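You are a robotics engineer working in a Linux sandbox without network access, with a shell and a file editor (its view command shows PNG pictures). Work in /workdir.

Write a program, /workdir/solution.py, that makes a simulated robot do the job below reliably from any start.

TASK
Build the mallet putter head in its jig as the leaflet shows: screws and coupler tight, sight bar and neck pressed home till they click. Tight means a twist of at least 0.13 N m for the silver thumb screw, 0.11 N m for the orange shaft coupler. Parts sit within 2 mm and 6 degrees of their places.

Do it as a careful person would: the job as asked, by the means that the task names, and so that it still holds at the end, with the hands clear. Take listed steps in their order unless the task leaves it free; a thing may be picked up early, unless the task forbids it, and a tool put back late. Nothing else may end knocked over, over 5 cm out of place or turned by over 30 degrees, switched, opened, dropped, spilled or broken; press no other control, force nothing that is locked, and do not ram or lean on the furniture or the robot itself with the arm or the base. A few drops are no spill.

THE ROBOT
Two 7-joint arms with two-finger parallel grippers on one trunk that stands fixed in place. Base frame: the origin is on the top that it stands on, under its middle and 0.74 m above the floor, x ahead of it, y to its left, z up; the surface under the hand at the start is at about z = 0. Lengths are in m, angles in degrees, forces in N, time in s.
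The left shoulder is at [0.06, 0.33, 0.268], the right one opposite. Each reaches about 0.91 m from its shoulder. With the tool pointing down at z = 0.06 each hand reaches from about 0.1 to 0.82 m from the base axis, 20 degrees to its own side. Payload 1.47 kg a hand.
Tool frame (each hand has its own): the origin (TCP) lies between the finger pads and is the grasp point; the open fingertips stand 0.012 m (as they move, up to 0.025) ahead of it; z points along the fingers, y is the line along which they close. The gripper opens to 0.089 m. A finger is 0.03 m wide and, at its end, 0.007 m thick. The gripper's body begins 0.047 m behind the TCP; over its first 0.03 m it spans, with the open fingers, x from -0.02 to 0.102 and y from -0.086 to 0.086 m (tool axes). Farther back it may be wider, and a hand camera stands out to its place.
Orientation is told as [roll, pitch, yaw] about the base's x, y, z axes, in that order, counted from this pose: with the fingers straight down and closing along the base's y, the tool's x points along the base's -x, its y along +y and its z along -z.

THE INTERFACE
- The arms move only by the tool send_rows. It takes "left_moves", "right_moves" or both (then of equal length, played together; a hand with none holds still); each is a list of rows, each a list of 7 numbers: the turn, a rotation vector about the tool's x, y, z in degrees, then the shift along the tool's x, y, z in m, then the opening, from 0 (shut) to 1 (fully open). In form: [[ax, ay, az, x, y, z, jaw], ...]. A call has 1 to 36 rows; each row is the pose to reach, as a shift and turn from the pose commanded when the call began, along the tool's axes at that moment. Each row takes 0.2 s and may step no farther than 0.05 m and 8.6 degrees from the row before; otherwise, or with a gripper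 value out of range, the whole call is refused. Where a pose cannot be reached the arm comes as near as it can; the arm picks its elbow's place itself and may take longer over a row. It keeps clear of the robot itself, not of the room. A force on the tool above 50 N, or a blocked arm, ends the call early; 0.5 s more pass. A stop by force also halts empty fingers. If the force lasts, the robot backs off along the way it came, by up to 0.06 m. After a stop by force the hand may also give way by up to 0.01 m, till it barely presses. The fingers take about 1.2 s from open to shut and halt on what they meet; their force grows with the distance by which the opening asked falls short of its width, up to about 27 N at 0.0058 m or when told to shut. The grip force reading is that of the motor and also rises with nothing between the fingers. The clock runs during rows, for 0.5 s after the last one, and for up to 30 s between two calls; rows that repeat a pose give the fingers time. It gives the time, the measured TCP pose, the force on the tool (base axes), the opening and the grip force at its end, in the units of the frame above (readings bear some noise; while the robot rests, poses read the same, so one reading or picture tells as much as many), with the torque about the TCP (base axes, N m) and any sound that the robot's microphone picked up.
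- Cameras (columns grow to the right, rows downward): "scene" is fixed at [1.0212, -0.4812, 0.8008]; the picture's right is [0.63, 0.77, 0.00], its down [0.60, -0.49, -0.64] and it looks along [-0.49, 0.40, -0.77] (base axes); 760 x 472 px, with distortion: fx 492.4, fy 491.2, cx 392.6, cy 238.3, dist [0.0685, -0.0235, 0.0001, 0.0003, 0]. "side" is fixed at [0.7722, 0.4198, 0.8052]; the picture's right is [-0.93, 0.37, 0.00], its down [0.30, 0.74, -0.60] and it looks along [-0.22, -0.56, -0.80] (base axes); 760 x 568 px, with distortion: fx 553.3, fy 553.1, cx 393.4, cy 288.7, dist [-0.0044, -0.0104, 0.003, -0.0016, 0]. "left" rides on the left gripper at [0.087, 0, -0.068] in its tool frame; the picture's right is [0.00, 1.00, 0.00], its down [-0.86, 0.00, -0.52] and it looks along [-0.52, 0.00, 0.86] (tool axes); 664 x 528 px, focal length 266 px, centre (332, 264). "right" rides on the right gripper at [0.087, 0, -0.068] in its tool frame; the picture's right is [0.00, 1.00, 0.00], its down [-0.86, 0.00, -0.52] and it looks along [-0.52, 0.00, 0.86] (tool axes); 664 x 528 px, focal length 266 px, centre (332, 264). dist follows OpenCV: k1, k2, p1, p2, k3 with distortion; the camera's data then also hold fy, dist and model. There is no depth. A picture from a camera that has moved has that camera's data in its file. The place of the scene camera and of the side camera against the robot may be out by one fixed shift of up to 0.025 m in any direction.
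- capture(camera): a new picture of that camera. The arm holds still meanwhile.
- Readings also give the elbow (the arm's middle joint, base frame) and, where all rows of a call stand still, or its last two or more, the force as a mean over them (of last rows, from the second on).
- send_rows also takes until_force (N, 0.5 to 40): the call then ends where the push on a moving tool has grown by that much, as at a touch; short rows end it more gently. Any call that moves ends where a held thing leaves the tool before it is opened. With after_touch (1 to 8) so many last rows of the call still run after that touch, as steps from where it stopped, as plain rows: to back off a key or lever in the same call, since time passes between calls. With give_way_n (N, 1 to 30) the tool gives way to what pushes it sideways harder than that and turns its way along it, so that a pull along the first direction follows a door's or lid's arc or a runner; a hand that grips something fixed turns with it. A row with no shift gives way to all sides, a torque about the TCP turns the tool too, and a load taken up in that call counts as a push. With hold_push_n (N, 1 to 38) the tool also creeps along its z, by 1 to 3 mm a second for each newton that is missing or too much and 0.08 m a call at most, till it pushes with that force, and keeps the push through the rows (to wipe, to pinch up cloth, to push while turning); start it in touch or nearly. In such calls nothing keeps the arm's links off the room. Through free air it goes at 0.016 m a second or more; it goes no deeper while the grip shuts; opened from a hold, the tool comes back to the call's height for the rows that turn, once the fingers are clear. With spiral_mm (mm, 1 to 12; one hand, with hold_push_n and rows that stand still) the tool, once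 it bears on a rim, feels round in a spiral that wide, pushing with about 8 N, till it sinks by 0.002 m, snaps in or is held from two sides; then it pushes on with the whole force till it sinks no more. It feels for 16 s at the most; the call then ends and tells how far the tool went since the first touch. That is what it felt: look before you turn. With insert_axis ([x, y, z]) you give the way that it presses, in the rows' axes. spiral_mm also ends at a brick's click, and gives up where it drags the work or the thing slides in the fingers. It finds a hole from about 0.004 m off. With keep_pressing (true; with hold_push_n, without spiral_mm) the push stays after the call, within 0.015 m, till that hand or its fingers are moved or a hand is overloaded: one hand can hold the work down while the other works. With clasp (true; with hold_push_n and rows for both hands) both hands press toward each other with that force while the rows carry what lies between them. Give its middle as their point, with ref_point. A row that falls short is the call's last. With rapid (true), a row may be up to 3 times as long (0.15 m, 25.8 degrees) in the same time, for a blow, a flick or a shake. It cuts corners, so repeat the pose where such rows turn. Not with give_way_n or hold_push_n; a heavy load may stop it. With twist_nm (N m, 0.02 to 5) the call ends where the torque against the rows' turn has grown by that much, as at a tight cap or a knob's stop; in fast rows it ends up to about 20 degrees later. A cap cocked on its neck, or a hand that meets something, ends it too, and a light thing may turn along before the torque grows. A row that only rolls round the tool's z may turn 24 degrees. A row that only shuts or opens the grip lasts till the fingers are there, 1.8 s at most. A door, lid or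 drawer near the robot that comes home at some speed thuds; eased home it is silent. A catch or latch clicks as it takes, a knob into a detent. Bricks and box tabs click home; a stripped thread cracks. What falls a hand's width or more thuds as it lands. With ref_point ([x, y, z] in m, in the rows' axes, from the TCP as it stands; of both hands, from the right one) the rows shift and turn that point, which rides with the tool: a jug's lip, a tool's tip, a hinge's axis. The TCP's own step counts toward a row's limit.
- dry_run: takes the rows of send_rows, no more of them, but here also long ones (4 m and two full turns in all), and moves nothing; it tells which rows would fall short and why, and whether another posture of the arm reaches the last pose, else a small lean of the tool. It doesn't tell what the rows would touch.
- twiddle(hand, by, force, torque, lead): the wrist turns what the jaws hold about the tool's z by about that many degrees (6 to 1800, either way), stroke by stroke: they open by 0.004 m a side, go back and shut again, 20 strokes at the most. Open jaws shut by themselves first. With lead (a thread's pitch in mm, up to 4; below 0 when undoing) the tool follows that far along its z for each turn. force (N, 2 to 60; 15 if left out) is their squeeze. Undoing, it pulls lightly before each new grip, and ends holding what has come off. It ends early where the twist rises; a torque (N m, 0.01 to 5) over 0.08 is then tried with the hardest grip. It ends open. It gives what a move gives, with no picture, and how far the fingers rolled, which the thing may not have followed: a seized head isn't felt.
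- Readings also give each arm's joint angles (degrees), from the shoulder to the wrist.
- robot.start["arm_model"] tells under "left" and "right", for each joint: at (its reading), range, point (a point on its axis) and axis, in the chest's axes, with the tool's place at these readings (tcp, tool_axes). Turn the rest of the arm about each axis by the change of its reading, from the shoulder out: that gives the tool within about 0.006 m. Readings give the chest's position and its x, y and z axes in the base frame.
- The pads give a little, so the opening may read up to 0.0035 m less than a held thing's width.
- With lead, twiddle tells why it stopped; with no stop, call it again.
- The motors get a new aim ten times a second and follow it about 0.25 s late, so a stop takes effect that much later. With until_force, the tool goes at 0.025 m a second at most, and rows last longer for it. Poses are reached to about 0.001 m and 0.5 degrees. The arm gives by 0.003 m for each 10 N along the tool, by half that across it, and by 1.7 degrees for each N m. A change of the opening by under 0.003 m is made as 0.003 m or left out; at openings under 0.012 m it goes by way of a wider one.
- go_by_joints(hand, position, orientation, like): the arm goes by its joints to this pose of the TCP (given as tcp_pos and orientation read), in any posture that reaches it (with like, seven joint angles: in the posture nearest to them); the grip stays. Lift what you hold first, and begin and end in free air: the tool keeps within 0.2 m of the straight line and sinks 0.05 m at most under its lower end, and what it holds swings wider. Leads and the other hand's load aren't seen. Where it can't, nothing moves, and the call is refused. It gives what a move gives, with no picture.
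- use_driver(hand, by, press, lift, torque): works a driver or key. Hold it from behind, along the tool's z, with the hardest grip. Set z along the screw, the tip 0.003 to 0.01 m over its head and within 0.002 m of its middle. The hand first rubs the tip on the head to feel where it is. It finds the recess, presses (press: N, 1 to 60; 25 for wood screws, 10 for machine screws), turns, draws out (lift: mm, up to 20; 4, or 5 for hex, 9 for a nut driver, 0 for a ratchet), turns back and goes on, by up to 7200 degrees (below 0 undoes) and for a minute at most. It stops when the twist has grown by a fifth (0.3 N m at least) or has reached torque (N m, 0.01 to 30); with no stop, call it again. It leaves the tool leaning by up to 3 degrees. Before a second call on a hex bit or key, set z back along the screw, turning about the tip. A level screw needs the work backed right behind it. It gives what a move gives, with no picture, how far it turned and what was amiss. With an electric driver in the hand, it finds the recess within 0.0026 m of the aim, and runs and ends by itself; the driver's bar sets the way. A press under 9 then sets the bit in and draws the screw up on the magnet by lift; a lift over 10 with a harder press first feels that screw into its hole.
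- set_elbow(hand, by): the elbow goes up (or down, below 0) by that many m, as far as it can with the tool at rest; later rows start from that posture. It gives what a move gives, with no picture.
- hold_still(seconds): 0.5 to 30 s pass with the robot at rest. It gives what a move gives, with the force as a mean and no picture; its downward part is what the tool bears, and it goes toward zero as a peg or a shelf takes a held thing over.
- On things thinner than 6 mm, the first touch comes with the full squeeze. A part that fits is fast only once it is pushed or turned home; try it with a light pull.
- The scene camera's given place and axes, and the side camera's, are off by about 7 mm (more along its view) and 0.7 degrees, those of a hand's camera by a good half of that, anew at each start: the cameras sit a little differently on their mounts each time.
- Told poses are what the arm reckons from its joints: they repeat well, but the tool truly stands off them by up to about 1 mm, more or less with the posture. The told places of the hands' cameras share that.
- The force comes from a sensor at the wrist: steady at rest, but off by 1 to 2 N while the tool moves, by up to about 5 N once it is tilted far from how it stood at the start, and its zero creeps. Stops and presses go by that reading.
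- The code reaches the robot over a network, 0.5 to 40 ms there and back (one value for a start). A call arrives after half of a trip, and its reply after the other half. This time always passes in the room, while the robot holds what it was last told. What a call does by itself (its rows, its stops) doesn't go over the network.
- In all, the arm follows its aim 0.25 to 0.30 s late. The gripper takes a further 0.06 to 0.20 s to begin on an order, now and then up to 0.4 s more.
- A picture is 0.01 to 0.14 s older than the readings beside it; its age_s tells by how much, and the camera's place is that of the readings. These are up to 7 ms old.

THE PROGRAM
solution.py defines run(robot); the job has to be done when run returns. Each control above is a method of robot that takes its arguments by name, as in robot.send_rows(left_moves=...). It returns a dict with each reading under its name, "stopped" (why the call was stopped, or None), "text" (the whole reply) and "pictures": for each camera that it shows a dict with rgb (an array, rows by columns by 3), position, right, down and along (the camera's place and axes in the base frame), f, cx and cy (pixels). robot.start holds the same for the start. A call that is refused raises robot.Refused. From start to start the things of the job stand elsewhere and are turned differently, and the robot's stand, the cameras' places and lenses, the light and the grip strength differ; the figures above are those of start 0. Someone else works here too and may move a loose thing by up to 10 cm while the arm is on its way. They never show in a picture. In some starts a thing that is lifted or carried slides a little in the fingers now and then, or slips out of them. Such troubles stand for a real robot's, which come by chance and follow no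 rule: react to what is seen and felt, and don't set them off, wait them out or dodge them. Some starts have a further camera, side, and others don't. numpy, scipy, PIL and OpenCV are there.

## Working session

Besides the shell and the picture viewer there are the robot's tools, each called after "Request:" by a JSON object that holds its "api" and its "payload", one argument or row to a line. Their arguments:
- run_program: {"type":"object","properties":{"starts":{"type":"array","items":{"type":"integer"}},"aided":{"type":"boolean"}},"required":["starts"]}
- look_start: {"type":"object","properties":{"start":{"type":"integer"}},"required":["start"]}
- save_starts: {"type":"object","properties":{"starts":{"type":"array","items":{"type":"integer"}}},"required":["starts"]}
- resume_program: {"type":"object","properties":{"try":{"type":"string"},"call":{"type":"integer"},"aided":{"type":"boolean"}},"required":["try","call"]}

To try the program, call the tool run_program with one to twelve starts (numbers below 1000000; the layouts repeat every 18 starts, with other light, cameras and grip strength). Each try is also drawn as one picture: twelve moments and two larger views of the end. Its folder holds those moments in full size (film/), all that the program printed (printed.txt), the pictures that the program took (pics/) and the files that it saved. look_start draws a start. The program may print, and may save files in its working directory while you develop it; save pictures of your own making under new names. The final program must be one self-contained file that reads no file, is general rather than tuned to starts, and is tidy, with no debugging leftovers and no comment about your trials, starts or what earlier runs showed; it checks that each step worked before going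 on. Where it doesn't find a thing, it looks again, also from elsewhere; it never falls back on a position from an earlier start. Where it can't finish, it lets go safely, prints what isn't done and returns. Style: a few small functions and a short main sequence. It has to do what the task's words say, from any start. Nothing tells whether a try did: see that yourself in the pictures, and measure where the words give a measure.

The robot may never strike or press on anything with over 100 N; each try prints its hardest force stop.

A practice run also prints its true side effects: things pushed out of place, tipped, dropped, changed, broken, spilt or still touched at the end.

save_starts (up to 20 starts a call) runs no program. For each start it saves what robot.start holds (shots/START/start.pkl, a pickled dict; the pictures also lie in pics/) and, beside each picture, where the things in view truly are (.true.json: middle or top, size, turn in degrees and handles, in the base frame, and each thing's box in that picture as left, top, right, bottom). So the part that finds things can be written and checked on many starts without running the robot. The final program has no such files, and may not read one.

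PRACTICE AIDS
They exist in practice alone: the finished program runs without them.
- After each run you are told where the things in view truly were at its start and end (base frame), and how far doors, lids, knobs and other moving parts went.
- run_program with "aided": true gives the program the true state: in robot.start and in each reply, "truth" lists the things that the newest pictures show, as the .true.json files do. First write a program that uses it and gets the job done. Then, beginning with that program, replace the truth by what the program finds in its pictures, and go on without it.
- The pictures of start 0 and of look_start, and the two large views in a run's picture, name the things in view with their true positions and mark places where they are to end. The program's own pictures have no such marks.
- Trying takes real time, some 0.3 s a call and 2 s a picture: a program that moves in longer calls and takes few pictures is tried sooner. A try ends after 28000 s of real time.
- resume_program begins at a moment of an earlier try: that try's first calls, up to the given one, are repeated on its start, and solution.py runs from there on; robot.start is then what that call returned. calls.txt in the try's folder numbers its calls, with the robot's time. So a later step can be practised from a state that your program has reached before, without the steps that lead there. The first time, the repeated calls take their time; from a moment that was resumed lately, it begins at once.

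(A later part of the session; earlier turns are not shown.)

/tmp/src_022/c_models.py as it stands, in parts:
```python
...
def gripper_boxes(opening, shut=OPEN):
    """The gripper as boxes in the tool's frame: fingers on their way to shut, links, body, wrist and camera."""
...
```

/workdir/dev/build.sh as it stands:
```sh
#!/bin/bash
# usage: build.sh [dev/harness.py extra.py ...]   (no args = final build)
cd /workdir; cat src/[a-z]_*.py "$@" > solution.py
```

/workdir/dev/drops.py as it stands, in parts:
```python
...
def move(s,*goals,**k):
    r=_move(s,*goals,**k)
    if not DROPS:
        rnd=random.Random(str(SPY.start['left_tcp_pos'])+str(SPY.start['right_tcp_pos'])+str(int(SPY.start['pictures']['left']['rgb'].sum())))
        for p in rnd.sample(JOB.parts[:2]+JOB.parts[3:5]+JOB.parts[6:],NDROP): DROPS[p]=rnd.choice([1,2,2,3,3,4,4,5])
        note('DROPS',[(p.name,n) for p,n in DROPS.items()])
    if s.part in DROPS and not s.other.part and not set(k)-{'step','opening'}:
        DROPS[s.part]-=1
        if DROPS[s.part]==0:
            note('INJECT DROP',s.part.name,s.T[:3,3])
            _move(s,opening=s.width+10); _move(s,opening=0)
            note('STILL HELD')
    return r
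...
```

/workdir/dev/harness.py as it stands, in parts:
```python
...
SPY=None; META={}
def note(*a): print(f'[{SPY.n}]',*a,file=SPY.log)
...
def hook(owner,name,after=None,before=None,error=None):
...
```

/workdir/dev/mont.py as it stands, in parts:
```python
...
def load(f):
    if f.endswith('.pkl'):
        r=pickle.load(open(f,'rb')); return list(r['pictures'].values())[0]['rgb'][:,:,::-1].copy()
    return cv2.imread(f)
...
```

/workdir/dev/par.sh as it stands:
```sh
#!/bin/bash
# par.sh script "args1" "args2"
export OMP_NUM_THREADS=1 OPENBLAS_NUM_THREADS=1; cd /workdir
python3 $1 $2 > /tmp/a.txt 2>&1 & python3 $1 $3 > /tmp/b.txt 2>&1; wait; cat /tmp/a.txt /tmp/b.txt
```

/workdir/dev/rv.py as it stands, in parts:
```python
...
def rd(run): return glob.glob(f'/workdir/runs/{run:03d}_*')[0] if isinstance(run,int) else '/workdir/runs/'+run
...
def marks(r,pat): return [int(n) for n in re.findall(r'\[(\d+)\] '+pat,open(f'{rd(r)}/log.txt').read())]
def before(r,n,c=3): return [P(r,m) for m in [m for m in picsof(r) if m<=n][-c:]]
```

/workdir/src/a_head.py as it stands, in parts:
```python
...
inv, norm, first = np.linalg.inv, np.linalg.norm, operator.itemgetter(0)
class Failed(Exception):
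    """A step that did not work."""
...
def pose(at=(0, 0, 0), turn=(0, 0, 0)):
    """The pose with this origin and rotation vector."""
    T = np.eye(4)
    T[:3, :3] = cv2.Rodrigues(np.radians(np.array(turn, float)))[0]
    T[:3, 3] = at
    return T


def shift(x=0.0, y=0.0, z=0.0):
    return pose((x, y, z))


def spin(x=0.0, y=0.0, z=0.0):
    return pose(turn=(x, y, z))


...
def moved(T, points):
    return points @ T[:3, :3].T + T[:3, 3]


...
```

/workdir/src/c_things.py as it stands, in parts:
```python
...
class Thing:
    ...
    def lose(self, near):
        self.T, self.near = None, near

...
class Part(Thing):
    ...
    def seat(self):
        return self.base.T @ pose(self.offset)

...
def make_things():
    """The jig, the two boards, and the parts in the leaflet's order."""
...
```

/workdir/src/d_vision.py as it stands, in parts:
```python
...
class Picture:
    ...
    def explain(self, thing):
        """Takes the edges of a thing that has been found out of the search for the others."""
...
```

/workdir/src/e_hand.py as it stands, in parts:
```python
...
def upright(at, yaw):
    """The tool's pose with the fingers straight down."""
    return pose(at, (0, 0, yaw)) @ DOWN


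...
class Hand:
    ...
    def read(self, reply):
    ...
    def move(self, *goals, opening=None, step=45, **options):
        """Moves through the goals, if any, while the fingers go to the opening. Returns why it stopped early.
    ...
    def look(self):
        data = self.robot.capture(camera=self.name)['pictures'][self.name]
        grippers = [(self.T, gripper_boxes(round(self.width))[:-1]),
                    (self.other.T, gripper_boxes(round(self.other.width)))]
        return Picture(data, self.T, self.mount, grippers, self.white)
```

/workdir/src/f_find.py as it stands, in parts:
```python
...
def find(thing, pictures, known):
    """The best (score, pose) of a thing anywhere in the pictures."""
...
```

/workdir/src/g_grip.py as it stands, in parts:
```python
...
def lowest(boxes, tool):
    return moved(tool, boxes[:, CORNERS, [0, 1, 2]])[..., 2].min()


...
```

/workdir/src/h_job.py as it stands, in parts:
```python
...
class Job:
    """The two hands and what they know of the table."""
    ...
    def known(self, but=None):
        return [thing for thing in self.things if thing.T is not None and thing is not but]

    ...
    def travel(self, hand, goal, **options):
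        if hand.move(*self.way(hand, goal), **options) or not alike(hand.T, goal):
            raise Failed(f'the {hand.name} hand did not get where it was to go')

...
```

```bash
cd /workdir; python3 - <<'E'
import json,glob
r={}
for f in glob.glob('/workdir/shots/*/pics/*.true.json'):
    d=json.load(open(f)); d=d.get('things',d) if isinstance(d,dict) else d
    for t in d:
        c=t.get('centre')
        if c: r.setdefault(t['name'],[]).append(c[0])
for k,v in r.items(): print(k,min(v),max(v))
E
cat > /tmp/s5.py <<'E'
# replay the set-up's finding on logged sweeps and compare with what the run had found
exec(open('/workdir/dev/rv.py').read())
import sys,time
for r in sys.argv[1:]:
    n0=marks(r,'CHECKPOINT setup')[0]; ref=pickle.load(open(f'{rd(r)}/ck{n0}.pkl','rb'))['T']; th=make_things(); th[0].T=ref[0]; out=[]; t0=time.time()
    for b,parts,name in ((1,th[3:10],'weight board'),(2,th[10:],'neck board')):
        ps=before(r,marks(r,'find '+name)[0],7); known=lambda:[k for k in th if k.T is not None]
        for p,k in itertools.product(ps,known()): p.explain(k)
        for t in [th[b]]+sorted(parts,key=lambda part:(part.shape.radius<35,-norm(part.look.colour))):
            if t is not th[b]: t.near=th[b].centre
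            s,T=find(t,ps,known())
            if s>.95:
                t.T=T
                for p in ps: p.explain(t)
            d=min(norm(moved(R,t.shape.centre)-t.centre) for k,R in zip(th,ref) if k.name==t.name) if t.T is not None else -1
            out.append(f"{t.name.split()[-1][:3]} {s:.2f}"+(f'!{d:.0f}' if not 0<=d<3 else ''))
    print(r,' '.join(out),f'{time.time()-t0:.0f}s',flush=True)
E
timeout 550 dev/par.sh /tmp/s5.py "022_start48 022_start50 022_start52 022_start54 022_start56 022_start58" "022_start49 022_start51 022_start53 022_start55 022_start57 022_start59"
```

```text
gold putter weight 0.418 0.664
blue putter weight 0.384 0.676
white face insert 0.526 0.645
red damper strip 0.408 0.647
green crown plate 0.438 0.613
black ferrule 0.42 0.645
silver thumb screw 0.447 0.65
white sight bar 0.448 0.664
gray putter neck 0.465 0.537
orange shaft coupler 0.475 0.671
putter neck board 0.509 0.57
putter leaflet 0.189 0.296
mallet head 0.477 0.527
putter weight board 0.503 0.561
putter jig 0.48 0.53
022_start48 boa 1.53 cro 1.56 dam 1.62 wei 1.34 wei 1.32 wei 1.44 wei 1.15 ins 1.34 boa 1.54 nec 1.37 fer 1.46 cou 1.71 scr 1.26 scr 1.18 bar 1.65 31s
022_start50 boa 1.43 cro 1.35 dam 1.33 wei 1.53 wei 1.32 wei 1.54 wei 1.29 ins 1.25 boa 1.59 nec 1.36 fer 1.26 cou 1.83 scr 1.34 scr 1.49 bar 1.63 30s
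022_start52 boa 1.76 cro 1.74 dam 1.83 wei 1.70 wei 1.61 wei 1.49 wei 1.31 ins 1.27 boa 1.49 nec 1.34 fer 1.32 cou 1.53 scr 1.48 scr 1.32 bar 1.12 36s
022_start54 boa 1.64 cro 1.45 dam 1.72 wei 1.49 wei 1.50 wei 1.65 wei 1.28 ins 1.29 boa 1.59 nec 1.52 fer 1.53 cou 1.78 scr 1.44 scr 1.42 bar 1.60 30s
022_start56 boa 1.58 cro 1.65 dam 1.76 wei 1.87 wei 1.53 wei 1.62 wei 1.57 ins 1.32 boa 1.57 nec 1.48 fer 1.75 cou 1.80 scr 1.62 scr 1.46 bar 1.73 29s
022_start58 boa 1.66 cro 1.57 dam 1.72 wei 1.53 wei 1.36 wei 1.42 wei 1.42 ins 1.26 boa 1.62 nec 1.40 fer 1.37 cou 1.57 scr 1.54 scr 1.43 bar 1.48 29s
022_start49 boa 1.36 cro 1.55 dam 1.81 wei 1.81 wei 1.64 wei 1.55 wei 1.37 ins 1.16 boa 1.46 nec 1.24 fer 1.15 cou 1.62 scr 1.35 scr 1.29 bar 1.42 37s
022_start51 boa 1.59 cro 1.75 dam 1.69 wei 1.92 wei 1.65 wei 1.68 wei 1.43 ins 1.22 boa 1.47 nec 1.48 fer 1.64 cou 1.30 scr 1.36 scr 1.35 bar 1.49 31s
022_start53 boa 1.59 cro 1.55 dam 1.67 wei 1.58 wei 1.48 wei 1.58 wei 1.57 ins 1.67 boa 1.45 nec 1.50 fer 1.68 cou 1.70 scr 1.32 scr 1.25 bar 1.55 31s
022_start55 boa 1.73 cro 1.57 dam 1.80 wei 1.74 wei 1.63 wei 1.81 wei 1.60 ins 1.50 boa 1.51 nec 1.22 fer 1.41 cou 1.19 scr 1.22 scr 1.21 bar 1.40 30s
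022_start57 boa 1.64 cro 1.67 dam 1.85 wei 2.04 wei 1.84 wei 1.76 wei 1.67 ins 1.30 boa 1.52 nec 1.38 fer 1.54 cou 1.62 scr 1.37 scr 1.21 bar 1.50 29s
022_start59 boa 1.68 cro 1.53 dam 1.64 wei 1.47 wei 1.46 wei 1.52 wei 1.50 ins 1.22 boa 1.42 nec 1.39 fer 1.47 cou 1.63 scr 1.27 scr 1.39 bar 1.72 29s
```

```bash
cd /workdir; for r in 019* 020* 021*; do :; done; for d in runs/019* runs/02[01]*; do echo $d $(stat -c '%y' $d/solution.py | cut -c12-19) $(stat -c '%y' $d/log.txt | cut -c12-19) $(tail -1 $d/log.txt | cut -c1-200); done; for r in 022_start56 018_start40 018_start45 018_start37 018_start42 018_start36 018_start43 018_start39; do echo $r; grep "CHECKPOINT recovered\|INJECT" runs/$r/log.txt | sed 's/CHECKPOINT //; s/ real.*//; s/INJECT DROP//; s/\[ *[0-9.]* .*\]$//' | tr '\n' ';' | cut -c1-520; echo; done
```

```text
runs/019_start37 02:04:13 02:09:17 TypeError: on_check() takes 4 positional arguments but 5 were given
runs/020_start43 02:10:15 02:17:00 [177] END ['blue weight', 'blue weight', 'gold weight', 'gold weight', 'crown', 'thumb screw', 'thumb screw', 'sight bar', 'neck', 'ferrule', 'coupler'] real 220 rss 222
runs/021_start39 02:18:07 02:28:12 [268] END ['blue weight', 'blue weight', 'gold weight', 'gold weight', 'crown', 'thumb screw', 'thumb screw', 'sight bar', 'neck', 'ferrule', 'coupler'] real 195 rss 221
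022_start56
[132] recovered t 210.9;[159] recovered t 249.7;[328] recovered t 481.4;[355] recovered t 549.6;[412] recovered t 708.1;[492] recovered t 933.0;[532] recovered t 1048.4;[584] recovered t 1185.9;[664] recovered t 1411.1;

018_start40
[73]  face insert ;[77] recovered t 118.7;[261]  crown ;[267] recovered t 410.6;[340]  thumb screw ;[347] recovered t 549.0;[414] recovered t 713.1;[578]  sight bar ;[582] recovered t 1345.8;[667]  ferrule ;[671] recovered t 1485.3;

018_start45
[71]  face insert ;[75] recovered t 112.5;[150]  damper ;[154] recovered t 247.3;[242]  blue weight ;[246] recovered t 383.9;[303]  gold weight ;[307] recovered t 476.3;

018_start37
[69]  face insert ;[73] recovered t 116.0;[149]  damper ;[153] recovered t 236.3;[175] recovered t 273.6;[231] recovered t 429.2;[287] recovered t 587.0;[313] recovered t 658.4;[335] recovered t 712.5;[357] recovered t 766.4;[379] recovered t 820.1;

018_start42
[171] recovered t 259.2;[286]  crown ;[291] recovered t 426.8;[350]  thumb screw ;[356] recovered t 534.1;[497]  sight bar ;[501] recovered t 1063.6;[537] recovered t 1161.5;[603] recovered t 1350.1;[669] recovered t 1515.5;[750] recovered t 1725.8;[786] recovered t 1825.2;[842] recovered t 1985.5;[894] recovered t 2136.5;

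018_start36
[68]  face insert ;[72] recovered t 107.7;[182] recovered t 270.1;[241]  gold weight ;[245] recovered t 364.7;[271] recovered t 456.9;[340]  crown ;[345] recovered t 549.6;[549]  ferrule ;[553] recovered t 1210.0;[633] recovered t 1374.6;[728] recovered t 1589.5;[823] recovered t 1812.9;[918] recovered t 2053.2;

018_start43
[100]  damper ;[104] recovered t 158.8;[130] recovered t 203.7;[157] recovered t 249.9;[184] recovered t 297.1;[322]  gold weight ;[326] recovered t 526.5;[588]  sight bar ;[592] recovered t 1371.3;[660] recovered t 1563.7;[727] recovered t 1726.5;[789] recovered t 1915.4;[792] recovered t 1923.8;[795] recovered t 1932.5;[799] recovered t 1942.3;[803] recovered t 1952.2;

018_start39
[77]  face insert ;[84] recovered t 140.6;[126] recovered t 230.1;[187]  damper ;[192] recovered t 329.8;[218] recovered t 373.3;[244] recovered t 422.5;[271] recovered t 472.9;[297] recovered t 523.2;[323] recovered t 573.1;[350] recovered t 618.7;[498]  gold weight ;[502] recovered t 822.7;[709] recovered t 1285.4;[717] recovered t 1296.2;[805]  thumb screw ;[809] recovered t 1596.9;[963]  ferrule ;[967] recovered t 2018.6;
```

```bash
cd /workdir; python3 - <<'E'
import json,glob,pickle
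for n in range(18):
    for f in glob.glob(f'/workdir/shots/{n}/pics/*scene.true.json'):
        d=json.load(open(f)); d=d.get('things',d) if isinstance(d,dict) else d
        print(n,[{k:v for k,v in t.items() if k in('centre','size','yaw')} for t in d if 'leaflet' in t['name']],[t['centre'] for t in d if t['name']=='putter jig'])
m=pickle.load(open('/workdir/runs/018_start40/p47.pkl','rb')); print(type(m['truth']),str(m['truth'])[:300])
E
```

```text
0 [{'centre': [0.245, -0.021, 0.133], 'size': [0.42, 0.193, 0.265], 'yaw': 103.0}] []
1 [{'centre': [0.26, -0.008, 0.133], 'size': [0.42, 0.193, 0.265], 'yaw': 81.0}] [[0.53, 0.09, 0.01]]
2 [{'centre': [0.241, 0.073, 0.133], 'size': [0.42, 0.193, 0.265], 'yaw': 91.0}] []
3 [{'centre': [0.261, 0.069, 0.133], 'size': [0.42, 0.193, 0.265], 'yaw': 100.0}] []
4 [] [[0.53, 0.14, 0.01]]
5 [{'centre': [0.226, 0.02, 0.133], 'size': [0.42, 0.193, 0.265], 'yaw': 99.0}] [[0.48, 0.14, 0.01]]
6 [{'centre': [0.246, 0.108, 0.133], 'size': [0.42, 0.193, 0.265], 'yaw': 88.0}] [[0.53, 0.09, 0.01]]
7 [{'centre': [0.258, 0.196, 0.133], 'size': [0.42, 0.193, 0.265], 'yaw': 92.0}] []
8 [{'centre': [0.26, 0.154, 0.133], 'size': [0.42, 0.193, 0.265], 'yaw': 79.0}] []
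9 [{'centre': [0.189, 0.02, 0.133], 'size': [0.42, 0.193, 0.265], 'yaw': 87.0}] []
10 [{'centre': [0.239, -0.116, 0.133], 'size': [0.42, 0.193, 0.265], 'yaw': 90.0}] [[0.53, -0.06, 0.01]]
11 [{'centre': [0.248, 0.039, 0.133], 'size': [0.42, 0.193, 0.265], 'yaw': 90.0}] []
12 [{'centre': [0.243, 0.059, 0.133], 'size': [0.42, 0.193, 0.265], 'yaw': 79.0}] []
13 [{'centre': [0.26, -0.025, 0.133], 'size': [0.42, 0.193, 0.265], 'yaw': 98.0}] []
14 [{'centre': [0.296, 0.094, 0.133], 'size': [0.42, 0.193, 0.265], 'yaw': 101.0}] [[0.53, -0.01, 0.01]]
15 [{'centre': [0.265, -0.016, 0.133], 'size': [0.42, 0.193, 0.265], 'yaw': 88.0}] []
16 [{'centre': [0.252, -0.029, 0.133], 'size': [0.42, 0.193, 0.265], 'yaw': 85.0}] []
17 [] [[0.48, 0.04, 0.01]]
<class 'list'> [{'name': 'gold putter weight', 'centre': [0.435, -0.18, 0.008], 'size': [0.016, 0.016, 0.016], 'yaw': -66.0, 'tilt': 180, 'foot_top_z': [0.0, 0.016]}, {'name': 'gold putter weight', 'centre': [0.631, -0.148, 0.017], 'size': [0.016, 0.016, 0.016], 'yaw': -93.0, 'tilt': 0, 'foot_top_z': [0.009, 0.025
```

```bash
cd /workdir; cat > dev/scen.py <<'E'


# ---- dev: short scenarios (aided: the leaflet's place is used to lay a part there)
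LIMIT=2100; MAXFAIL=7; SC={}
SCEN=[(['gold weight'],'foot',0,50),(['blue weight'],'foot',-150,0),(['crown','thumb screw'],'foot',120,0),(['neck','ferrule'],'foot',60,50),
      (['crown','sight bar'],'foot',-60,0),(['damper'],'foot',-100,0),(['crown','thumb screw'],'seat',0,0),(['crown','sight bar'],'seat',0,0),
      (['neck','ferrule'],'seat',0,0),(['damper'],'seat',0,0),(['neck','ferrule','coupler'],'seat',0,0),(['crown','thumb screw'],'foot',225,0)]
def claim(r,job):
    for k in range(len(SCEN)):
        try: os.mkdir(f'/tmp/scen/{k}'); break
        except FileExistsError: pass
    SC['s']=SCEN[k]; print('scenario',k,SCEN[k]); note('SCENARIO',SCEN[k])
    job.parts=[next(p for p in job.parts if p.name==n) for n in SCEN[k][0]]
hook(Job,'set_up',claim)
_line_up=Job.line_up
def line_up(job,hand):
    names,kind,along,lean=SC['s']
    if hand.part.name!=names[-1] or SC.get('done'): return _line_up(job,hand)
    SC['done']=True; part=hand.part
    if kind=='seat':
        _line_up(job,hand); hand.move(shift(z=-3)@hand.aim); note('INJECT DROP at seat'); hand.move(opening=hand.width+10); hand.move(hand.aim@shift(z=-30)); hand.move(opening=0)
    L=next(t for t in SPY.start['truth'] if 'leaflet' in t['name']); F=pose(np.array([*L['centre'][:2],0])*1000,(0,0,L['yaw']-90))
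    tool=F@shift(96+(20 if along<200 else -5),along if along<200 else 290,0)@spin(x=-hand.side*lean)@upright((0,0,0),180)
    z=-moved(tool@inv(hand.grip.tool),part.shape.corners)[:,2].min()+3
    tool=shift(z=max(z,4-lowest(gripper_boxes(hand.width+10),tool)))@tool
    note('INJECT DROP at',tool[:3,3],'leaflet',L); job.travel(hand,shift(40,0,30)@tool); hand.move(tool,until_force=6)
    hand.move(opening=hand.width+10); hand.move(hand.aim@shift(z=-30),until_force=8); hand.move(shift(60,0,30)@hand.aim,step=20)
    hand.part=None; part.lose(part.seat[:3,3]+(0,70*hand.side,100)); raise Failed('injected')
Job.line_up=line_up
E
rm -rf /tmp/scen; mkdir /tmp/scen; dev/build.sh dev/harness.py dev/scen.py; python3 -c "import solution"; cp -r src /tmp/src_023
```

```text
(no output)
```

Request:
{"api": "run_program", "payload": {
  "starts": [72,73,74,75,77,78,79,80,81,84,86,87],
  "aided": true
}}

```text
start 72: the program ran to its end; ended at 306 s after 178 calls; force stops 0; side effects: none; picture: runs/023_start72/film.png
truly, at the start (base frame, m): gold putter weight middle [0.637, -0.423, 0.017], turned -144.0 degrees; gold putter weight middle [0.597, -0.428, 0.017], turned -12.0 degrees; blue putter weight middle [0.572, -0.28, 0.017], turned 167.0 degrees; blue putter weight middle [0.535, -0.424, 0.017], turned -112.0 degrees; white face insert middle [0.617, -0.274, 0.017], turned 91.0 degrees; red damper strip middle [0.499, -0.451, 0.017], turned -82.0 degrees; green crown plate middle [0.492, -0.19, 0.02], turned 31.0 degrees; black ferrule middle [0.486, 0.22, 0.018], turned -176.0 degrees; silver thumb screw middle [0.624, 0.211, 0.019], turned 130.0 degrees; silver thumb screw middle [0.532, 0.067, 0.019], turned 38.0 degrees; white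 sight bar middle [0.576, 0.14, 0.015], turned -86.0 degrees; gray putter neck middle [0.517, 0.165, 0.05], turned 90.0 degrees; orange shaft coupler middle [0.671, 0.238, 0.009], turned 160.0 degrees; putter leaflet middle [0.245, -0.021, 0.133], turned 103.0 degrees; putter weight board middle [0.561, -0.32, 0.008], turned 91.0 degrees; mallet head middle [0.527, -0.06, 0.023], turned 90.0 degrees
truly, at the end (base frame, m): gold putter weight middle [0.637, -0.423, 0.017], turned -144.0 degrees; gold putter weight middle [0.597, -0.428, 0.017], turned -12.0 degrees; blue putter weight middle [0.572, -0.28, 0.017], turned 167.0 degrees; blue putter weight middle [0.535, -0.424, 0.017], turned -112.0 degrees; white face insert middle [0.617, -0.274, 0.017], turned 91.0 degrees; red damper strip middle [0.499, -0.451, 0.017], turned -82.0 degrees; green crown plate middle [0.492, -0.19, 0.02], turned 31.0 degrees; black ferrule middle [0.574, -0.017, 0.078], turned -114.0 degrees; silver thumb screw middle [0.626, 0.213, 0.019], turned 66.0 degrees; silver thumb screw middle [0.53, 0.069, 0.019], turned 98.0 degrees; white sight bar middle [0.576, 0.14, 0.015], turned -86.0 degrees; gray putter neck middle [0.568, -0.017, 0.058], turned 90.0 degrees; orange shaft coupler middle [0.671, 0.238, 0.009], turned 160.0 degrees; putter weight board middle [0.561, -0.32, 0.008], turned 91.0 degrees; putter neck board middle [0.55, 0.165, 0.012], turned 90.0 degrees
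scenario 3 (['neck', 'ferrule'], 'foot', 60, 50)
[94] t=152.9 injected
[117] t=212.7 the ferrule is no longer where it was

start 73: the program ran to its end; ended at 188 s after 126 calls; force stops 0; side effects: none; picture: runs/023_start73/film.png
truly, at the start (base frame, m): gold putter weight middle [0.535, -0.288, 0.017], turned -112.0 degrees; gold putter weight middle [0.659, -0.198, 0.008], turned 85.0 degrees; blue putter weight middle [0.629, -0.16, 0.017], turned 157.0 degrees; blue putter weight middle [0.455, -0.228, 0.008], turned 100.0 degrees; white face insert middle [0.604, -0.289, 0.017], turned -2.0 degrees; red damper strip middle [0.484, -0.044, 0.017], turned 138.0 degrees; green crown plate middle [0.613, -0.083, 0.019], turned 0.0 degrees; black ferrule middle [0.485, 0.412, 0.018], turned -149.0 degrees; silver thumb screw middle [0.569, 0.363, 0.019], turned 31.0 degrees; silver thumb screw middle [0.49, 0.214, 0.019], turned 35.0 degrees; white sight bar middle [0.664, 0.212, 0.006], turned -158.0 degrees; gray putter neck middle [0.517, 0.315, 0.05], turned 90.0 degrees; orange shaft coupler middle [0.531, 0.283, 0.019], turned 110.0 degrees; mallet head middle [0.527, 0.09, 0.023], turned 90.0 degrees; putter jig middle [0.53, 0.09, 0.01], turned 90.0 degrees; putter neck board middle [0.55, 0.315, 0.012], turned 90.0 degrees
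truly, at the end (base frame, m): gold putter weight middle [0.535, -0.288, 0.017], turned -112.0 degrees; gold putter weight middle [0.659, -0.198, 0.008], turned 85.0 degrees; blue putter weight middle [0.629, -0.16, 0.017], turned 157.0 degrees; blue putter weight middle [0.455, -0.228, 0.008], turned 100.0 degrees; white face insert middle [0.604, -0.289, 0.017], turned -2.0 degrees; red damper strip middle [0.484, -0.044, 0.017], turned 138.0 degrees; green crown plate middle [0.528, 0.09, 0.038], turned 90.0 degrees; black ferrule middle [0.485, 0.412, 0.018], turned -149.0 degrees; silver thumb screw middle [0.569, 0.363, 0.019], turned 31.0 degrees; silver thumb screw middle [0.49, 0.214, 0.019], turned 35.0 degrees; white sight bar middle [0.525, 0.09, 0.041], turned -90.0 degrees; gray putter neck middle [0.517, 0.315, 0.05], turned 90.0 degrees; orange shaft coupler middle [0.531, 0.283, 0.019], turned 110.0 degrees; putter weight board middle [0.55, -0.17, 0.008], turned 90.0 degrees; putter neck board middle [0.55, 0.315, 0.012], turned 90.0 degrees; putter leaflet middle [0.26, -0.008, 0.133], turned 81.0 degrees
scenario 7 (['crown', 'sight bar'], 'seat', 0, 0)
[106] t=159.2 the sight bar slipped out of the fingers

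start 74: the program ran to its end; ended at 196 s after 119 calls; force stops 0; side effects: none; picture: runs/023_start74/film.png
truly, at the start (base frame, m): gold putter weight middle [0.562, -0.299, 0.017], turned 64.0 degrees; gold putter weight middle [0.502, -0.293, 0.017], turned 154.0 degrees; blue putter weight middle [0.459, -0.317, 0.008], turned -101.0 degrees; blue putter weight middle [0.618, -0.291, 0.017], turned -23.0 degrees; white face insert middle [0.585, -0.099, 0.017], turned -102.0 degrees; red damper strip middle [0.48, -0.029, 0.008], turned 2.0 degrees; green crown plate middle [0.513, -0.113, 0.023], turned 92.0 degrees; black ferrule middle [0.483, 0.217, 0.018], turned 7.0 degrees; silver thumb screw middle [0.535, 0.358, 0.019], turned -41.0 degrees; silver thumb screw middle [0.503, 0.191, 0.01], turned 56.0 degrees; white sight bar middle [0.498, 0.408, 0.015], turned 70.0 degrees; gray putter neck middle [0.52, 0.311, 0.05], turned 89.0 degrees; orange shaft coupler middle [0.497, 0.364, 0.019], turned -99.0 degrees; putter leaflet middle [0.241, 0.073, 0.133], turned 91.0 degrees; putter weight board middle [0.547, -0.179, 0.008], turned 92.0 degrees; mallet head middle [0.527, 0.09, 0.023], turned 90.0 degrees
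truly, at the end (base frame, m): gold putter weight middle [0.562, -0.299, 0.017], turned 64.0 degrees; gold putter weight middle [0.502, -0.293, 0.017], turned 154.0 degrees; blue putter weight middle [0.459, -0.317, 0.008], turned -101.0 degrees; blue putter weight middle [0.618, -0.291, 0.017], turned -23.0 degrees; white face insert middle [0.585, -0.099, 0.017], turned -102.0 degrees; red damper strip middle [0.556, 0.09, 0.023], turned -90.0 degrees; green crown plate middle [0.513, -0.113, 0.023], turned 92.0 degrees; black ferrule middle [0.483, 0.217, 0.018], turned 7.0 degrees; silver thumb screw middle [0.535, 0.358, 0.019], turned -41.0 degrees; silver thumb screw middle [0.503, 0.191, 0.01], turned 56.0 degrees; white sight bar middle [0.498, 0.408, 0.015], turned 70.0 degrees; gray putter neck middle [0.52, 0.311, 0.05], turned 89.0 degrees; orange shaft coupler middle [0.497, 0.364, 0.019], turned -99.0 degrees; putter weight board middle [0.547, -0.179, 0.008], turned 92.0 degrees; putter neck board middle [0.554, 0.31, 0.012], turned 89.0 degrees
scenario 5 (['damper'], 'foot', -100, 0)
[73] t=118.8 injected

start 75: the program ran to its end; ended at 151 s after 97 calls; force stops 0; side effects: none; picture: runs/023_start75/film.png
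truly, at the start (base frame, m): gold putter weight middle [0.456, -0.27, 0.008], turned 36.0 degrees; gold putter weight middle [0.474, -0.341, 0.017], turned 52.0 degrees; blue putter weight middle [0.526, -0.326, 0.017], turned -38.0 degrees; blue putter weight middle [0.676, -0.231, 0.008], turned 59.0 degrees; white face insert middle [0.613, -0.374, 0.008], turned -27.0 degrees; red damper strip middle [0.622, -0.306, 0.017], turned -167.0 degrees; green crown plate middle [0.503, -0.142, 0.023], turned -120.0 degrees; black ferrule middle [0.593, 0.351, 0.018], turned 27.0 degrees; silver thumb screw middle [0.487, 0.172, 0.019], turned -47.0 degrees; silver thumb screw middle [0.619, 0.2, 0.019], turned 102.0 degrees; white sight bar middle [0.494, 0.375, 0.006], turned -82.0 degrees; gray putter neck middle [0.506, 0.246, 0.05], turned 98.0 degrees; orange shaft coupler middle [0.59, 0.158, 0.019], turned 142.0 degrees; putter leaflet middle [0.261, 0.069, 0.133], turned 100.0 degrees; putter weight board middle [0.558, -0.216, 0.008], turned 90.0 degrees; mallet head middle [0.527, 0.04, 0.023], turned 90.0 degrees
truly, at the end (base frame, m): gold putter weight middle [0.456, -0.27, 0.008], turned 36.0 degrees; gold putter weight middle [0.474, -0.341, 0.017], turned 52.0 degrees; blue putter weight middle [0.526, -0.326, 0.017], turned -38.0 degrees; blue putter weight middle [0.676, -0.231, 0.008], turned 59.0 degrees; white face insert middle [0.613, -0.374, 0.008], turned -27.0 degrees; red damper strip middle [0.556, 0.04, 0.023], turned -90.0 degrees; green crown plate middle [0.503, -0.142, 0.023], turned -120.0 degrees; black ferrule middle [0.593, 0.351, 0.018], turned 27.0 degrees; silver thumb screw middle [0.487, 0.172, 0.019], turned -47.0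 degrees; silver thumb screw middle [0.619, 0.2, 0.019], turned 102.0 degrees; white sight bar middle [0.494, 0.375, 0.006], turned -82.0 degrees; gray putter neck middle [0.506, 0.246, 0.05], turned 98.0 degrees; orange shaft coupler middle [0.59, 0.158, 0.019], turned 142.0 degrees; putter weight board middle [0.558, -0.216, 0.008], turned 90.0 degrees; putter neck board middle [0.539, 0.251, 0.012], turned 98.0 degrees
scenario 9 (['damper'], 'seat', 0, 0)
[79] t=123.1 the damper slipped out of the fingers

start 77: the program ran to its end; ended at 542 s after 206 calls; force stops 0; side effects: none; picture: runs/023_start77/film.png
truly, at the start (base frame, m): gold putter weight middle [0.43, -0.093, 0.017], turned 6.0 degrees; gold putter weight middle [0.57, -0.235, 0.017], turned 133.0 degrees; blue putter weight middle [0.444, -0.278, 0.008], turned 175.0 degrees; blue putter weight middle [0.422, -0.203, 0.017], turned 112.0 degrees; white face insert middle [0.613, -0.118, 0.008], turned -73.0 degrees; red damper strip middle [0.542, -0.116, 0.017], turned -90.0 degrees; green crown plate middle [0.438, 0.008, 0.021], turned -75.0 degrees; black ferrule middle [0.524, 0.474, 0.007], turned 172.0 degrees; silver thumb screw middle [0.447, 0.525, 0.01], turned 66.0 degrees; silver thumb screw middle [0.551, 0.295, 0.019], turned 32.0 degrees; white sight bar middle [0.572, 0.375, 0.015], turned -27.0 degrees; gray putter neck middle [0.465, 0.361, 0.05], turned 81.0 degrees; orange shaft coupler middle [0.475, 0.403, 0.018], turned 164.0 degrees; putter leaflet middle [0.226, 0.02, 0.133], turned 99.0 degrees; mallet head middle [0.477, 0.14, 0.023], turned 90.0 degrees; putter weight board middle [0.5, -0.12, 0.008], turned 90.0 degrees
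truly, at the end (base frame, m): gold putter weight middle [0.43, -0.093, 0.017], turned 6.0 degrees; gold putter weight middle [0.57, -0.235, 0.017], turned 133.0 degrees; blue putter weight middle [0.444, -0.278, 0.008], turned 175.0 degrees; blue putter weight middle [0.422, -0.203, 0.017], turned 112.0 degrees; white face insert middle [0.613, -0.118, 0.008], turned -73.0 degrees; red damper strip middle [0.542, -0.116, 0.017], turned -90.0 degrees; green crown plate middle [0.478, 0.139, 0.038], turned 90.0 degrees; black ferrule middle [0.524, 0.474, 0.007], turned 172.0 degrees; silver thumb screw middle [0.447, 0.525, 0.01], turned 66.0 degrees; silver thumb screw middle [0.468, 0.104, 0.039], turned 57.0 degrees; white sight bar middle [0.572, 0.375, 0.015], turned -27.0 degrees; gray putter neck middle [0.465, 0.361, 0.05], turned 81.0 degrees; orange shaft coupler middle [0.475, 0.403, 0.018], turned 164.0 degrees; putter weight board middle [0.5, -0.12, 0.008], turned 90.0 degrees; putter neck board middle [0.498, 0.356, 0.012], turned 81.0 degrees; putter leaflet middle [0.226, 0.02, 0.133], turned 99.0 degrees
scenario 11 (['crown', 'thumb screw'], 'foot', 225, 0)
[94] t=161.1 the fingers missed the thumb screw
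[142] t=254.7 injected

start 78: the program ran to its end; ended at 258 s after 151 calls; force stops 0; side effects: none; picture: runs/023_start78/film.png
truly, at the start (base frame, m): gold putter weight middle [0.574, -0.314, 0.008], turned -121.0 degrees; gold putter weight middle [0.532, -0.315, 0.008], turned -44.0 degrees; blue putter weight middle [0.574, -0.141, 0.017], turned 154.0 degrees; blue putter weight middle [0.655, -0.125, 0.008], turned -89.0 degrees; white face insert middle [0.619, -0.268, 0.017], turned 57.0 degrees; red damper strip middle [0.477, -0.202, 0.017], turned -93.0 degrees; green crown plate middle [0.459, -0.045, 0.017], turned -135.0 degrees; black ferrule middle [0.49, 0.241, 0.018], turned -14.0 degrees; silver thumb screw middle [0.587, 0.193, 0.01], turned 133.0 degrees; silver thumb screw middle [0.48, 0.405, 0.019], turned 34.0 degrees; white sight bar middle [0.616, 0.277, 0.015], turned -166.0 degrees; gray putter neck middle [0.517, 0.315, 0.05], turned 90.0 degrees; orange shaft coupler middle [0.547, 0.381, 0.018], turned -23.0 degrees; putter leaflet middle [0.246, 0.108, 0.133], turned 88.0 degrees; putter neck board middle [0.55, 0.315, 0.012], turned 90.0 degrees; mallet head middle [0.527, 0.09, 0.023], turned 90.0 degrees
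truly, at the end (base frame, m): gold putter weight middle [0.574, -0.314, 0.008], turned -121.0 degrees; gold putter weight middle [0.532, -0.315, 0.008], turned -44.0 degrees; blue putter weight middle [0.574, -0.141, 0.017], turned 154.0 degrees; blue putter weight middle [0.655, -0.125, 0.008], turned -89.0 degrees; white face insert middle [0.619, -0.268, 0.017], turned 57.0 degrees; red damper strip middle [0.477, -0.202, 0.017], turned -93.0 degrees; green crown plate middle [0.528, 0.09, 0.038], turned 90.0 degrees; black ferrule middle [0.49, 0.241, 0.018], turned -14.0 degrees; silver thumb screw middle [0.587, 0.193, 0.01], turned 133.0 degrees; silver thumb screw middle [0.48, 0.405, 0.019], turned 34.0 degrees; white sight bar middle [0.525, 0.09, 0.041], turned -90.0 degrees; gray putter neck middle [0.517, 0.315, 0.05], turned 90.0 degrees; orange shaft coupler middle [0.547, 0.381, 0.018], turned -23.0 degrees; putter weight board middle [0.55, -0.17, 0.008], turned 90.0 degrees; putter neck board middle [0.55, 0.315, 0.012], turned 90.0 degrees
scenario 4 (['crown', 'sight bar'], 'foot', -60, 0)
[99] t=157.1 injected

start 79: the program ran to its end; ended at 473 s after 194 calls; force stops 0; side effects: none; picture: runs/023_start79/film.png
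truly, at the start (base frame, m): gold putter weight middle [0.626, -0.185, 0.017], turned 38.0 degrees; gold putter weight middle [0.455, -0.23, 0.008], turned 59.0 degrees; blue putter weight middle [0.53, -0.251, 0.017], turned 139.0 degrees; blue putter weight middle [0.629, -0.084, 0.017], turned -20.0 degrees; white face insert middle [0.645, -0.025, 0.015], turned -159.0 degrees; red damper strip middle [0.647, -0.254, 0.014], turned -19.0 degrees; green crown plate middle [0.458, -0.027, 0.017], turned -162.0 degrees; black ferrule middle [0.462, 0.354, 0.007], turned 82.0 degrees; silver thumb screw middle [0.585, 0.451, 0.019], turned -59.0 degrees; silver thumb screw middle [0.478, 0.425, 0.019], turned 34.0 degrees; white sight bar middle [0.586, 0.39, 0.015], turned -30.0 degrees; gray putter neck middle [0.518, 0.364, 0.05], turned 90.0 degrees; orange shaft coupler middle [0.509, 0.257, 0.014], turned -61.0 degrees; putter weight board middle [0.55, -0.12, 0.008], turned 90.0 degrees; putter neck board middle [0.551, 0.364, 0.012], turned 90.0 degrees; putter leaflet middle [0.258, 0.196, 0.133], turned 92.0 degrees
truly, at the end (base frame, m): gold putter weight middle [0.626, -0.185, 0.017], turned 38.0 degrees; gold putter weight middle [0.455, -0.23, 0.008], turned 59.0 degrees; blue putter weight middle [0.53, -0.251, 0.017], turned 139.0 degrees; blue putter weight middle [0.629, -0.084, 0.017], turned -20.0 degrees; white face insert middle [0.645, -0.025, 0.015], turned -159.0 degrees; red damper strip middle [0.647, -0.254, 0.014], turned -19.0 degrees; green crown plate middle [0.528, 0.14, 0.038], turned 90.0 degrees; black ferrule middle [0.462, 0.354, 0.007], turned 82.0 degrees; silver thumb screw middle [0.585, 0.451, 0.019], turned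 -59.0 degrees; silver thumb screw middle [0.517, 0.105, 0.039], turned -123.0 degrees; white sight bar middle [0.586, 0.39, 0.015], turned -30.0 degrees; gray putter neck middle [0.518, 0.364, 0.05], turned 90.0 degrees; orange shaft coupler middle [0.509, 0.257, 0.014], turned -61.0 degrees; putter weight board middle [0.55, -0.12, 0.008], turned 90.0 degrees; putter neck board middle [0.551, 0.364, 0.012], turned 90.0 degrees; putter leaflet middle [0.258, 0.195, 0.133], turned 92.0 degrees
scenario 6 (['crown', 'thumb screw'], 'seat', 0, 0)
[95] t=152.3 the thumb screw slipped out of the fingers
[162] t=291.9 the thumb screw slipped out of the fingers

start 80: the program ran to its end; ended at 601 s after 252 calls; force stops 0; side effects: none; picture: runs/023_start80/film.png
truly, at the start (base frame, m): gold putter weight middle [0.621, -0.323, 0.017], turned 29.0 degrees; gold putter weight middle [0.467, -0.308, 0.017], turned -138.0 degrees; blue putter weight middle [0.56, -0.135, 0.017], turned 158.0 degrees; blue putter weight middle [0.526, -0.326, 0.017], turned -23.0 degrees; white face insert middle [0.569, -0.182, 0.017], turned -45.0 degrees; red damper strip middle [0.585, -0.351, 0.017], turned -94.0 degrees; green crown plate middle [0.457, -0.155, 0.017], turned 16.0 degrees; black ferrule middle [0.488, 0.202, 0.018], turned 138.0 degrees; silver thumb screw middle [0.644, 0.268, 0.007], turned -55.0 degrees; silver thumb screw middle [0.479, 0.422, 0.007], turned 54.0 degrees; white sight bar middle [0.614, 0.178, 0.015], turned -59.0 degrees; gray putter neck middle [0.517, 0.265, 0.05], turned 90.0 degrees; orange shaft coupler middle [0.475, 0.295, 0.019], turned 103.0 degrees; putter weight board middle [0.549, -0.222, 0.008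], turned 91.0 degrees; putter leaflet middle [0.26, 0.154, 0.133], turned 79.0 degrees; mallet head middle [0.527, 0.04, 0.023], turned 90.0 degrees
truly, at the end (base frame, m): gold putter weight middle [0.621, -0.323, 0.017], turned 29.0 degrees; gold putter weight middle [0.467, -0.308, 0.017], turned -138.0 degrees; blue putter weight middle [0.56, -0.135, 0.017], turned 158.0 degrees; blue putter weight middle [0.526, -0.326, 0.017], turned -23.0 degrees; white face insert middle [0.569, -0.182, 0.017], turned -45.0 degrees; red damper strip middle [0.585, -0.351, 0.017], turned -94.0 degrees; green crown plate middle [0.527, 0.039, 0.038], turned 90.0 degrees; black ferrule middle [0.488, 0.202, 0.018], turned 138.0 degrees; silver thumb screw middle [0.518, 0.004, 0.039], turned -114.0 degrees; silver thumb screw middle [0.479, 0.422, 0.007], turned 54.0 degrees; white sight bar middle [0.614, 0.178, 0.015], turned -59.0 degrees; gray putter neck middle [0.517, 0.265, 0.05], turned 90.0 degrees; orange shaft coupler middle [0.475, 0.295, 0.019], turned 103.0 degrees; putter weight board middle [0.549, -0.222, 0.008], turned 91.0 degrees; putter neck board middle [0.55, 0.265, 0.012], turned 90.0 degrees; putter leaflet middle [0.26, 0.154, 0.133], turned 79.0 degrees
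scenario 2 (['crown', 'thumb screw'], 'foot', 120, 0)
[130] t=208.3 injected

start 81: the program ran to its end; ended at 180 s after 115 calls; force stops 0; side effects: none; picture: runs/023_start81/film.png
truly, at the start (base frame, m): gold putter weight middle [0.537, -0.461, 0.017], turned 45.0 degrees; gold putter weight middle [0.452, -0.419, 0.017], turned 76.0 degrees; blue putter weight middle [0.487, -0.451, 0.017], turned 141.0 degrees; blue putter weight middle [0.384, -0.377, 0.008], turned -179.0 degrees; white face insert middle [0.591, -0.262, 0.017], turned 103.0 degrees; red damper strip middle [0.532, -0.377, 0.017], turned 81.0 degrees; green crown plate middle [0.453, -0.257, 0.023], turned -2.0 degrees; black ferrule middle [0.472, 0.208, 0.018], turned -87.0 degrees; silver thumb screw middle [0.579, 0.287, 0.014], turned 83.0 degrees; silver thumb screw middle [0.58, 0.221, 0.01], turned 76.0 degrees; white sight bar middle [0.54, 0.16, 0.015], turned 90.0 degrees; gray putter neck middle [0.467, 0.165, 0.05], turned 90.0 degrees; orange shaft coupler middle [0.533, 0.276, 0.013], turned 47.0 degrees; putter neck board middle [0.5, 0.165, 0.012], turned 90.0 degrees; mallet head middle [0.477, -0.06, 0.023], turned 90.0 degrees; putter jig middle [0.48, -0.06, 0.01], turned 90.0 degrees
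truly, at the end (base frame, m): gold putter weight middle [0.537, -0.461, 0.017], turned 45.0 degrees; gold putter weight middle [0.452, -0.419, 0.017], turned 76.0 degrees; blue putter weight middle [0.487, -0.451, 0.017], turned 141.0 degrees; blue putter weight middle [0.384, -0.377, 0.008], turned -179.0 degrees; white face insert middle [0.591, -0.262, 0.017], turned 103.0 degrees; red damper strip middle [0.532, -0.377, 0.017], turned 81.0 degrees; green crown plate middle [0.453, -0.257, 0.023], turned -2.0 degrees; black ferrule middle [0.524, -0.017, 0.078], turned -30.0 degrees; silver thumb screw middle [0.579, 0.287, 0.014], turned 83.0 degrees; silver thumb screw middle [0.58, 0.221, 0.01], turned 76.0 degrees; white sight bar middle [0.54, 0.16, 0.015], turned 90.0 degrees; gray putter neck middle [0.518, -0.018, 0.058], turned 90.0 degrees; orange shaft coupler middle [0.532, 0.275, 0.013], turned 60.0 degrees; putter weight board middle [0.503, -0.329, 0.008], turned 84.0 degrees; putter neck board middle [0.5, 0.165, 0.012], turned 90.0 degrees
scenario 8 (['neck', 'ferrule'], 'seat', 0, 0)
[100] t=162.3 the ferrule slipped out of the fingers

start 84: the program ran to its end; ended at 223 s after 136 calls; force stops 0; side effects: none; picture: runs/023_start84/film.png
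truly, at the start (base frame, m): gold putter weight middle [0.653, -0.185, 0.008], turned 89.0 degrees; gold putter weight middle [0.584, -0.272, 0.017], turned -137.0 degrees; blue putter weight middle [0.454, -0.203, 0.008], turned 88.0 degrees; blue putter weight middle [0.583, -0.308, 0.017], turned -168.0 degrees; white face insert middle [0.606, -0.183, 0.017], turned 88.0 degrees; red damper strip middle [0.467, -0.375, 0.003], turned -175.0 degrees; green crown plate middle [0.507, -0.103, 0.021], turned -148.0 degrees; black ferrule middle [0.645, 0.237, 0.007], turned 91.0 degrees; silver thumb screw middle [0.507, 0.321, 0.019], turned 139.0 degrees; silver thumb screw middle [0.487, 0.206, 0.019], turned -123.0 degrees; white sight bar middle [0.623, 0.307, 0.015], turned 177.0 degrees; gray putter neck middle [0.517, 0.265, 0.05], turned 90.0 degrees; orange shaft coupler middle [0.484, 0.142, 0.009], turned -79.0 degrees; mallet head middle [0.527, 0.04, 0.023], turned 90.0 degrees; putter leaflet middle [0.243, 0.059, 0.133], turned 79.0 degrees; putter weight board middle [0.548, -0.226, 0.008], turned 88.0 degrees
truly, at the end (base frame, m): gold putter weight middle [0.542, 0.0, 0.023], turned 40.0 degrees; gold putter weight middle [0.584, -0.272, 0.017], turned -137.0 degrees; blue putter weight middle [0.454, -0.203, 0.008], turned 88.0 degrees; blue putter weight middle [0.583, -0.308, 0.017], turned -168.0 degrees; white face insert middle [0.606, -0.183, 0.017], turned 88.0 degrees; red damper strip middle [0.467, -0.375, 0.003], turned -175.0 degrees; green crown plate middle [0.507, -0.103, 0.021], turned -148.0 degrees; black ferrule middle [0.645, 0.237, 0.007], turned 91.0 degrees; silver thumb screw middle [0.507, 0.321, 0.019], turned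 139.0 degrees; silver thumb screw middle [0.487, 0.206, 0.019], turned -123.0 degrees; white sight bar middle [0.623, 0.307, 0.015], turned 177.0 degrees; gray putter neck middle [0.517, 0.265, 0.05], turned 90.0 degrees; orange shaft coupler middle [0.484, 0.142, 0.009], turned -79.0 degrees; putter weight board middle [0.548, -0.226, 0.008], turned 88.0 degrees; putter neck board middle [0.55, 0.265, 0.012], turned 90.0 degrees
scenario 0 (['gold weight'], 'foot', 0, 50)
[89] t=148.9 injected

start 86: the program ran to its end; ended at 224 s after 136 calls; force stops 0; side effects: none; picture: runs/023_start86/film.png
truly, at the start (base frame, m): gold putter weight middle [0.576, -0.382, 0.017], turned 136.0 degrees; gold putter weight middle [0.478, -0.358, 0.017], turned 101.0 degrees; blue putter weight middle [0.448, -0.391, 0.008], turned -94.0 degrees; blue putter weight middle [0.557, -0.283, 0.017], turned 88.0 degrees; white face insert middle [0.526, -0.406, 0.016], turned 119.0 degrees; red damper strip middle [0.606, -0.315, 0.017], turned 88.0 degrees; green crown plate middle [0.553, -0.18, 0.022], turned 176.0 degrees; black ferrule middle [0.555, 0.144, 0.018], turned -118.0 degrees; silver thumb screw middle [0.65, 0.348, 0.007], turned -147.0 degrees; silver thumb screw middle [0.601, 0.112, 0.019], turned -175.0 degrees; white sight bar middle [0.626, 0.167, 0.015], turned -94.0 degrees; gray putter neck middle [0.52, 0.206, 0.05], turned 89.0 degrees; orange shaft coupler middle [0.588, 0.233, 0.019], turned -89.0 degrees; putter leaflet middle [0.296, 0.094, 0.133], turned 101.0 degrees; putter weight board middle [0.552, -0.268, 0.008], turned 88.0 degrees; putter neck board middle [0.554, 0.205, 0.012], turned 89.0 degrees
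truly, at the end (base frame, m): gold putter weight middle [0.576, -0.382, 0.017], turned 136.0 degrees; gold putter weight middle [0.478, -0.358, 0.017], turned 101.0 degrees; blue putter weight middle [0.499, -0.027, 0.023], turned -106.0 degrees; blue putter weight middle [0.557, -0.283, 0.017], turned 88.0 degrees; white face insert middle [0.526, -0.406, 0.016], turned 119.0 degrees; red damper strip middle [0.606, -0.315, 0.017], turned 88.0 degrees; green crown plate middle [0.553, -0.18, 0.022], turned 176.0 degrees; black ferrule middle [0.555, 0.144, 0.018], turned -118.0 degrees; silver thumb screw middle [0.65, 0.348, 0.007], turned -147.0 degrees; silver thumb screw middle [0.601, 0.112, 0.019], turned -175.0 degrees; white sight bar middle [0.626, 0.167, 0.015], turned -94.0 degrees; gray putter neck middle [0.52, 0.206, 0.05], turned 89.0 degrees; orange shaft coupler middle [0.588, 0.233, 0.019], turned -89.0 degrees; putter weight board middle [0.552, -0.268, 0.008], turned 88.0 degrees; putter neck board middle [0.554, 0.205, 0.012], turned 89.0 degrees; putter leaflet middle [0.296, 0.094, 0.133], turned 101.0 degrees
scenario 1 (['blue weight'], 'foot', -150, 0)
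[89] t=159.7 injected

start 87: the program ran to its end; ended at 707 s after 280 calls; force stops 0; side effects: none; picture: runs/023_start87/film.png
truly, at the start (base frame, m): gold putter weight middle [0.656, -0.218, 0.008], turned 88.0 degrees; gold putter weight middle [0.473, -0.203, 0.017], turned 44.0 degrees; blue putter weight middle [0.48, -0.27, 0.017], turned 73.0 degrees; blue putter weight middle [0.633, -0.094, 0.017], turned -96.0 degrees; white face insert middle [0.572, -0.299, 0.017], turned -19.0 degrees; red damper strip middle [0.605, -0.215, 0.017], turned 90.0 degrees; green crown plate middle [0.515, -0.076, 0.023], turned -169.0 degrees; black ferrule middle [0.453, 0.338, 0.007], turned 88.0 degrees; silver thumb screw middle [0.487, 0.282, 0.019], turned -147.0 degrees; silver thumb screw middle [0.546, 0.225, 0.019], turned 36.0 degrees; white sight bar middle [0.56, 0.311, 0.015], turned 175.0 degrees; gray putter neck middle [0.517, 0.315, 0.05], turned 90.0 degrees; orange shaft coupler middle [0.524, 0.277, 0.018], turned 52.0 degrees; mallet head middle [0.527, 0.09, 0.023], turned 90.0 degrees; putter jig middle [0.53, 0.09, 0.01], turned 90.0 degrees; putter leaflet middle [0.265, -0.016, 0.133], turned 88.0 degrees
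truly, at the end (base frame, m): gold putter weight middle [0.656, -0.218, 0.008], turned 88.0 degrees; gold putter weight middle [0.473, -0.203, 0.017], turned 44.0 degrees; blue putter weight middle [0.48, -0.27, 0.017], turned 73.0 degrees; blue putter weight middle [0.633, -0.094, 0.017], turned -96.0 degrees; white face insert middle [0.572, -0.299, 0.017], turned -19.0 degrees; red damper strip middle [0.605, -0.215, 0.017], turned 90.0 degrees; green crown plate middle [0.515, -0.076, 0.023], turned -169.0 degrees; black ferrule middle [0.573, 0.133, 0.078], turned 112.0 degrees; silver thumb screw middle [0.486, 0.284, 0.019], turned 151.0 degrees; silver thumb screw middle [0.545, 0.227, 0.019], turned 97.0 degrees; white sight bar middle [0.561, 0.311, 0.015], turned 176.0 degrees; gray putter neck middle [0.568, 0.133, 0.058], turned 90.0 degrees; orange shaft coupler middle [0.573, 0.133, 0.104], turned 21.0 degrees; putter weight board middle [0.55, -0.17, 0.008], turned 90.0 degrees; putter neck board middle [0.55, 0.315, 0.012], turned 90.0 degrees; putter leaflet middle [0.265, -0.016, 0.133], turned 88.0 degrees
scenario 10 (['neck', 'ferrule', 'coupler'], 'seat', 0, 0)
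[132] t=255.4 the fingers missed the coupler
[158] t=339.7 the fingers missed the coupler
[183] t=426.9 the fingers missed the coupler
[250] t=581.6 the coupler slipped out of the fingers
```

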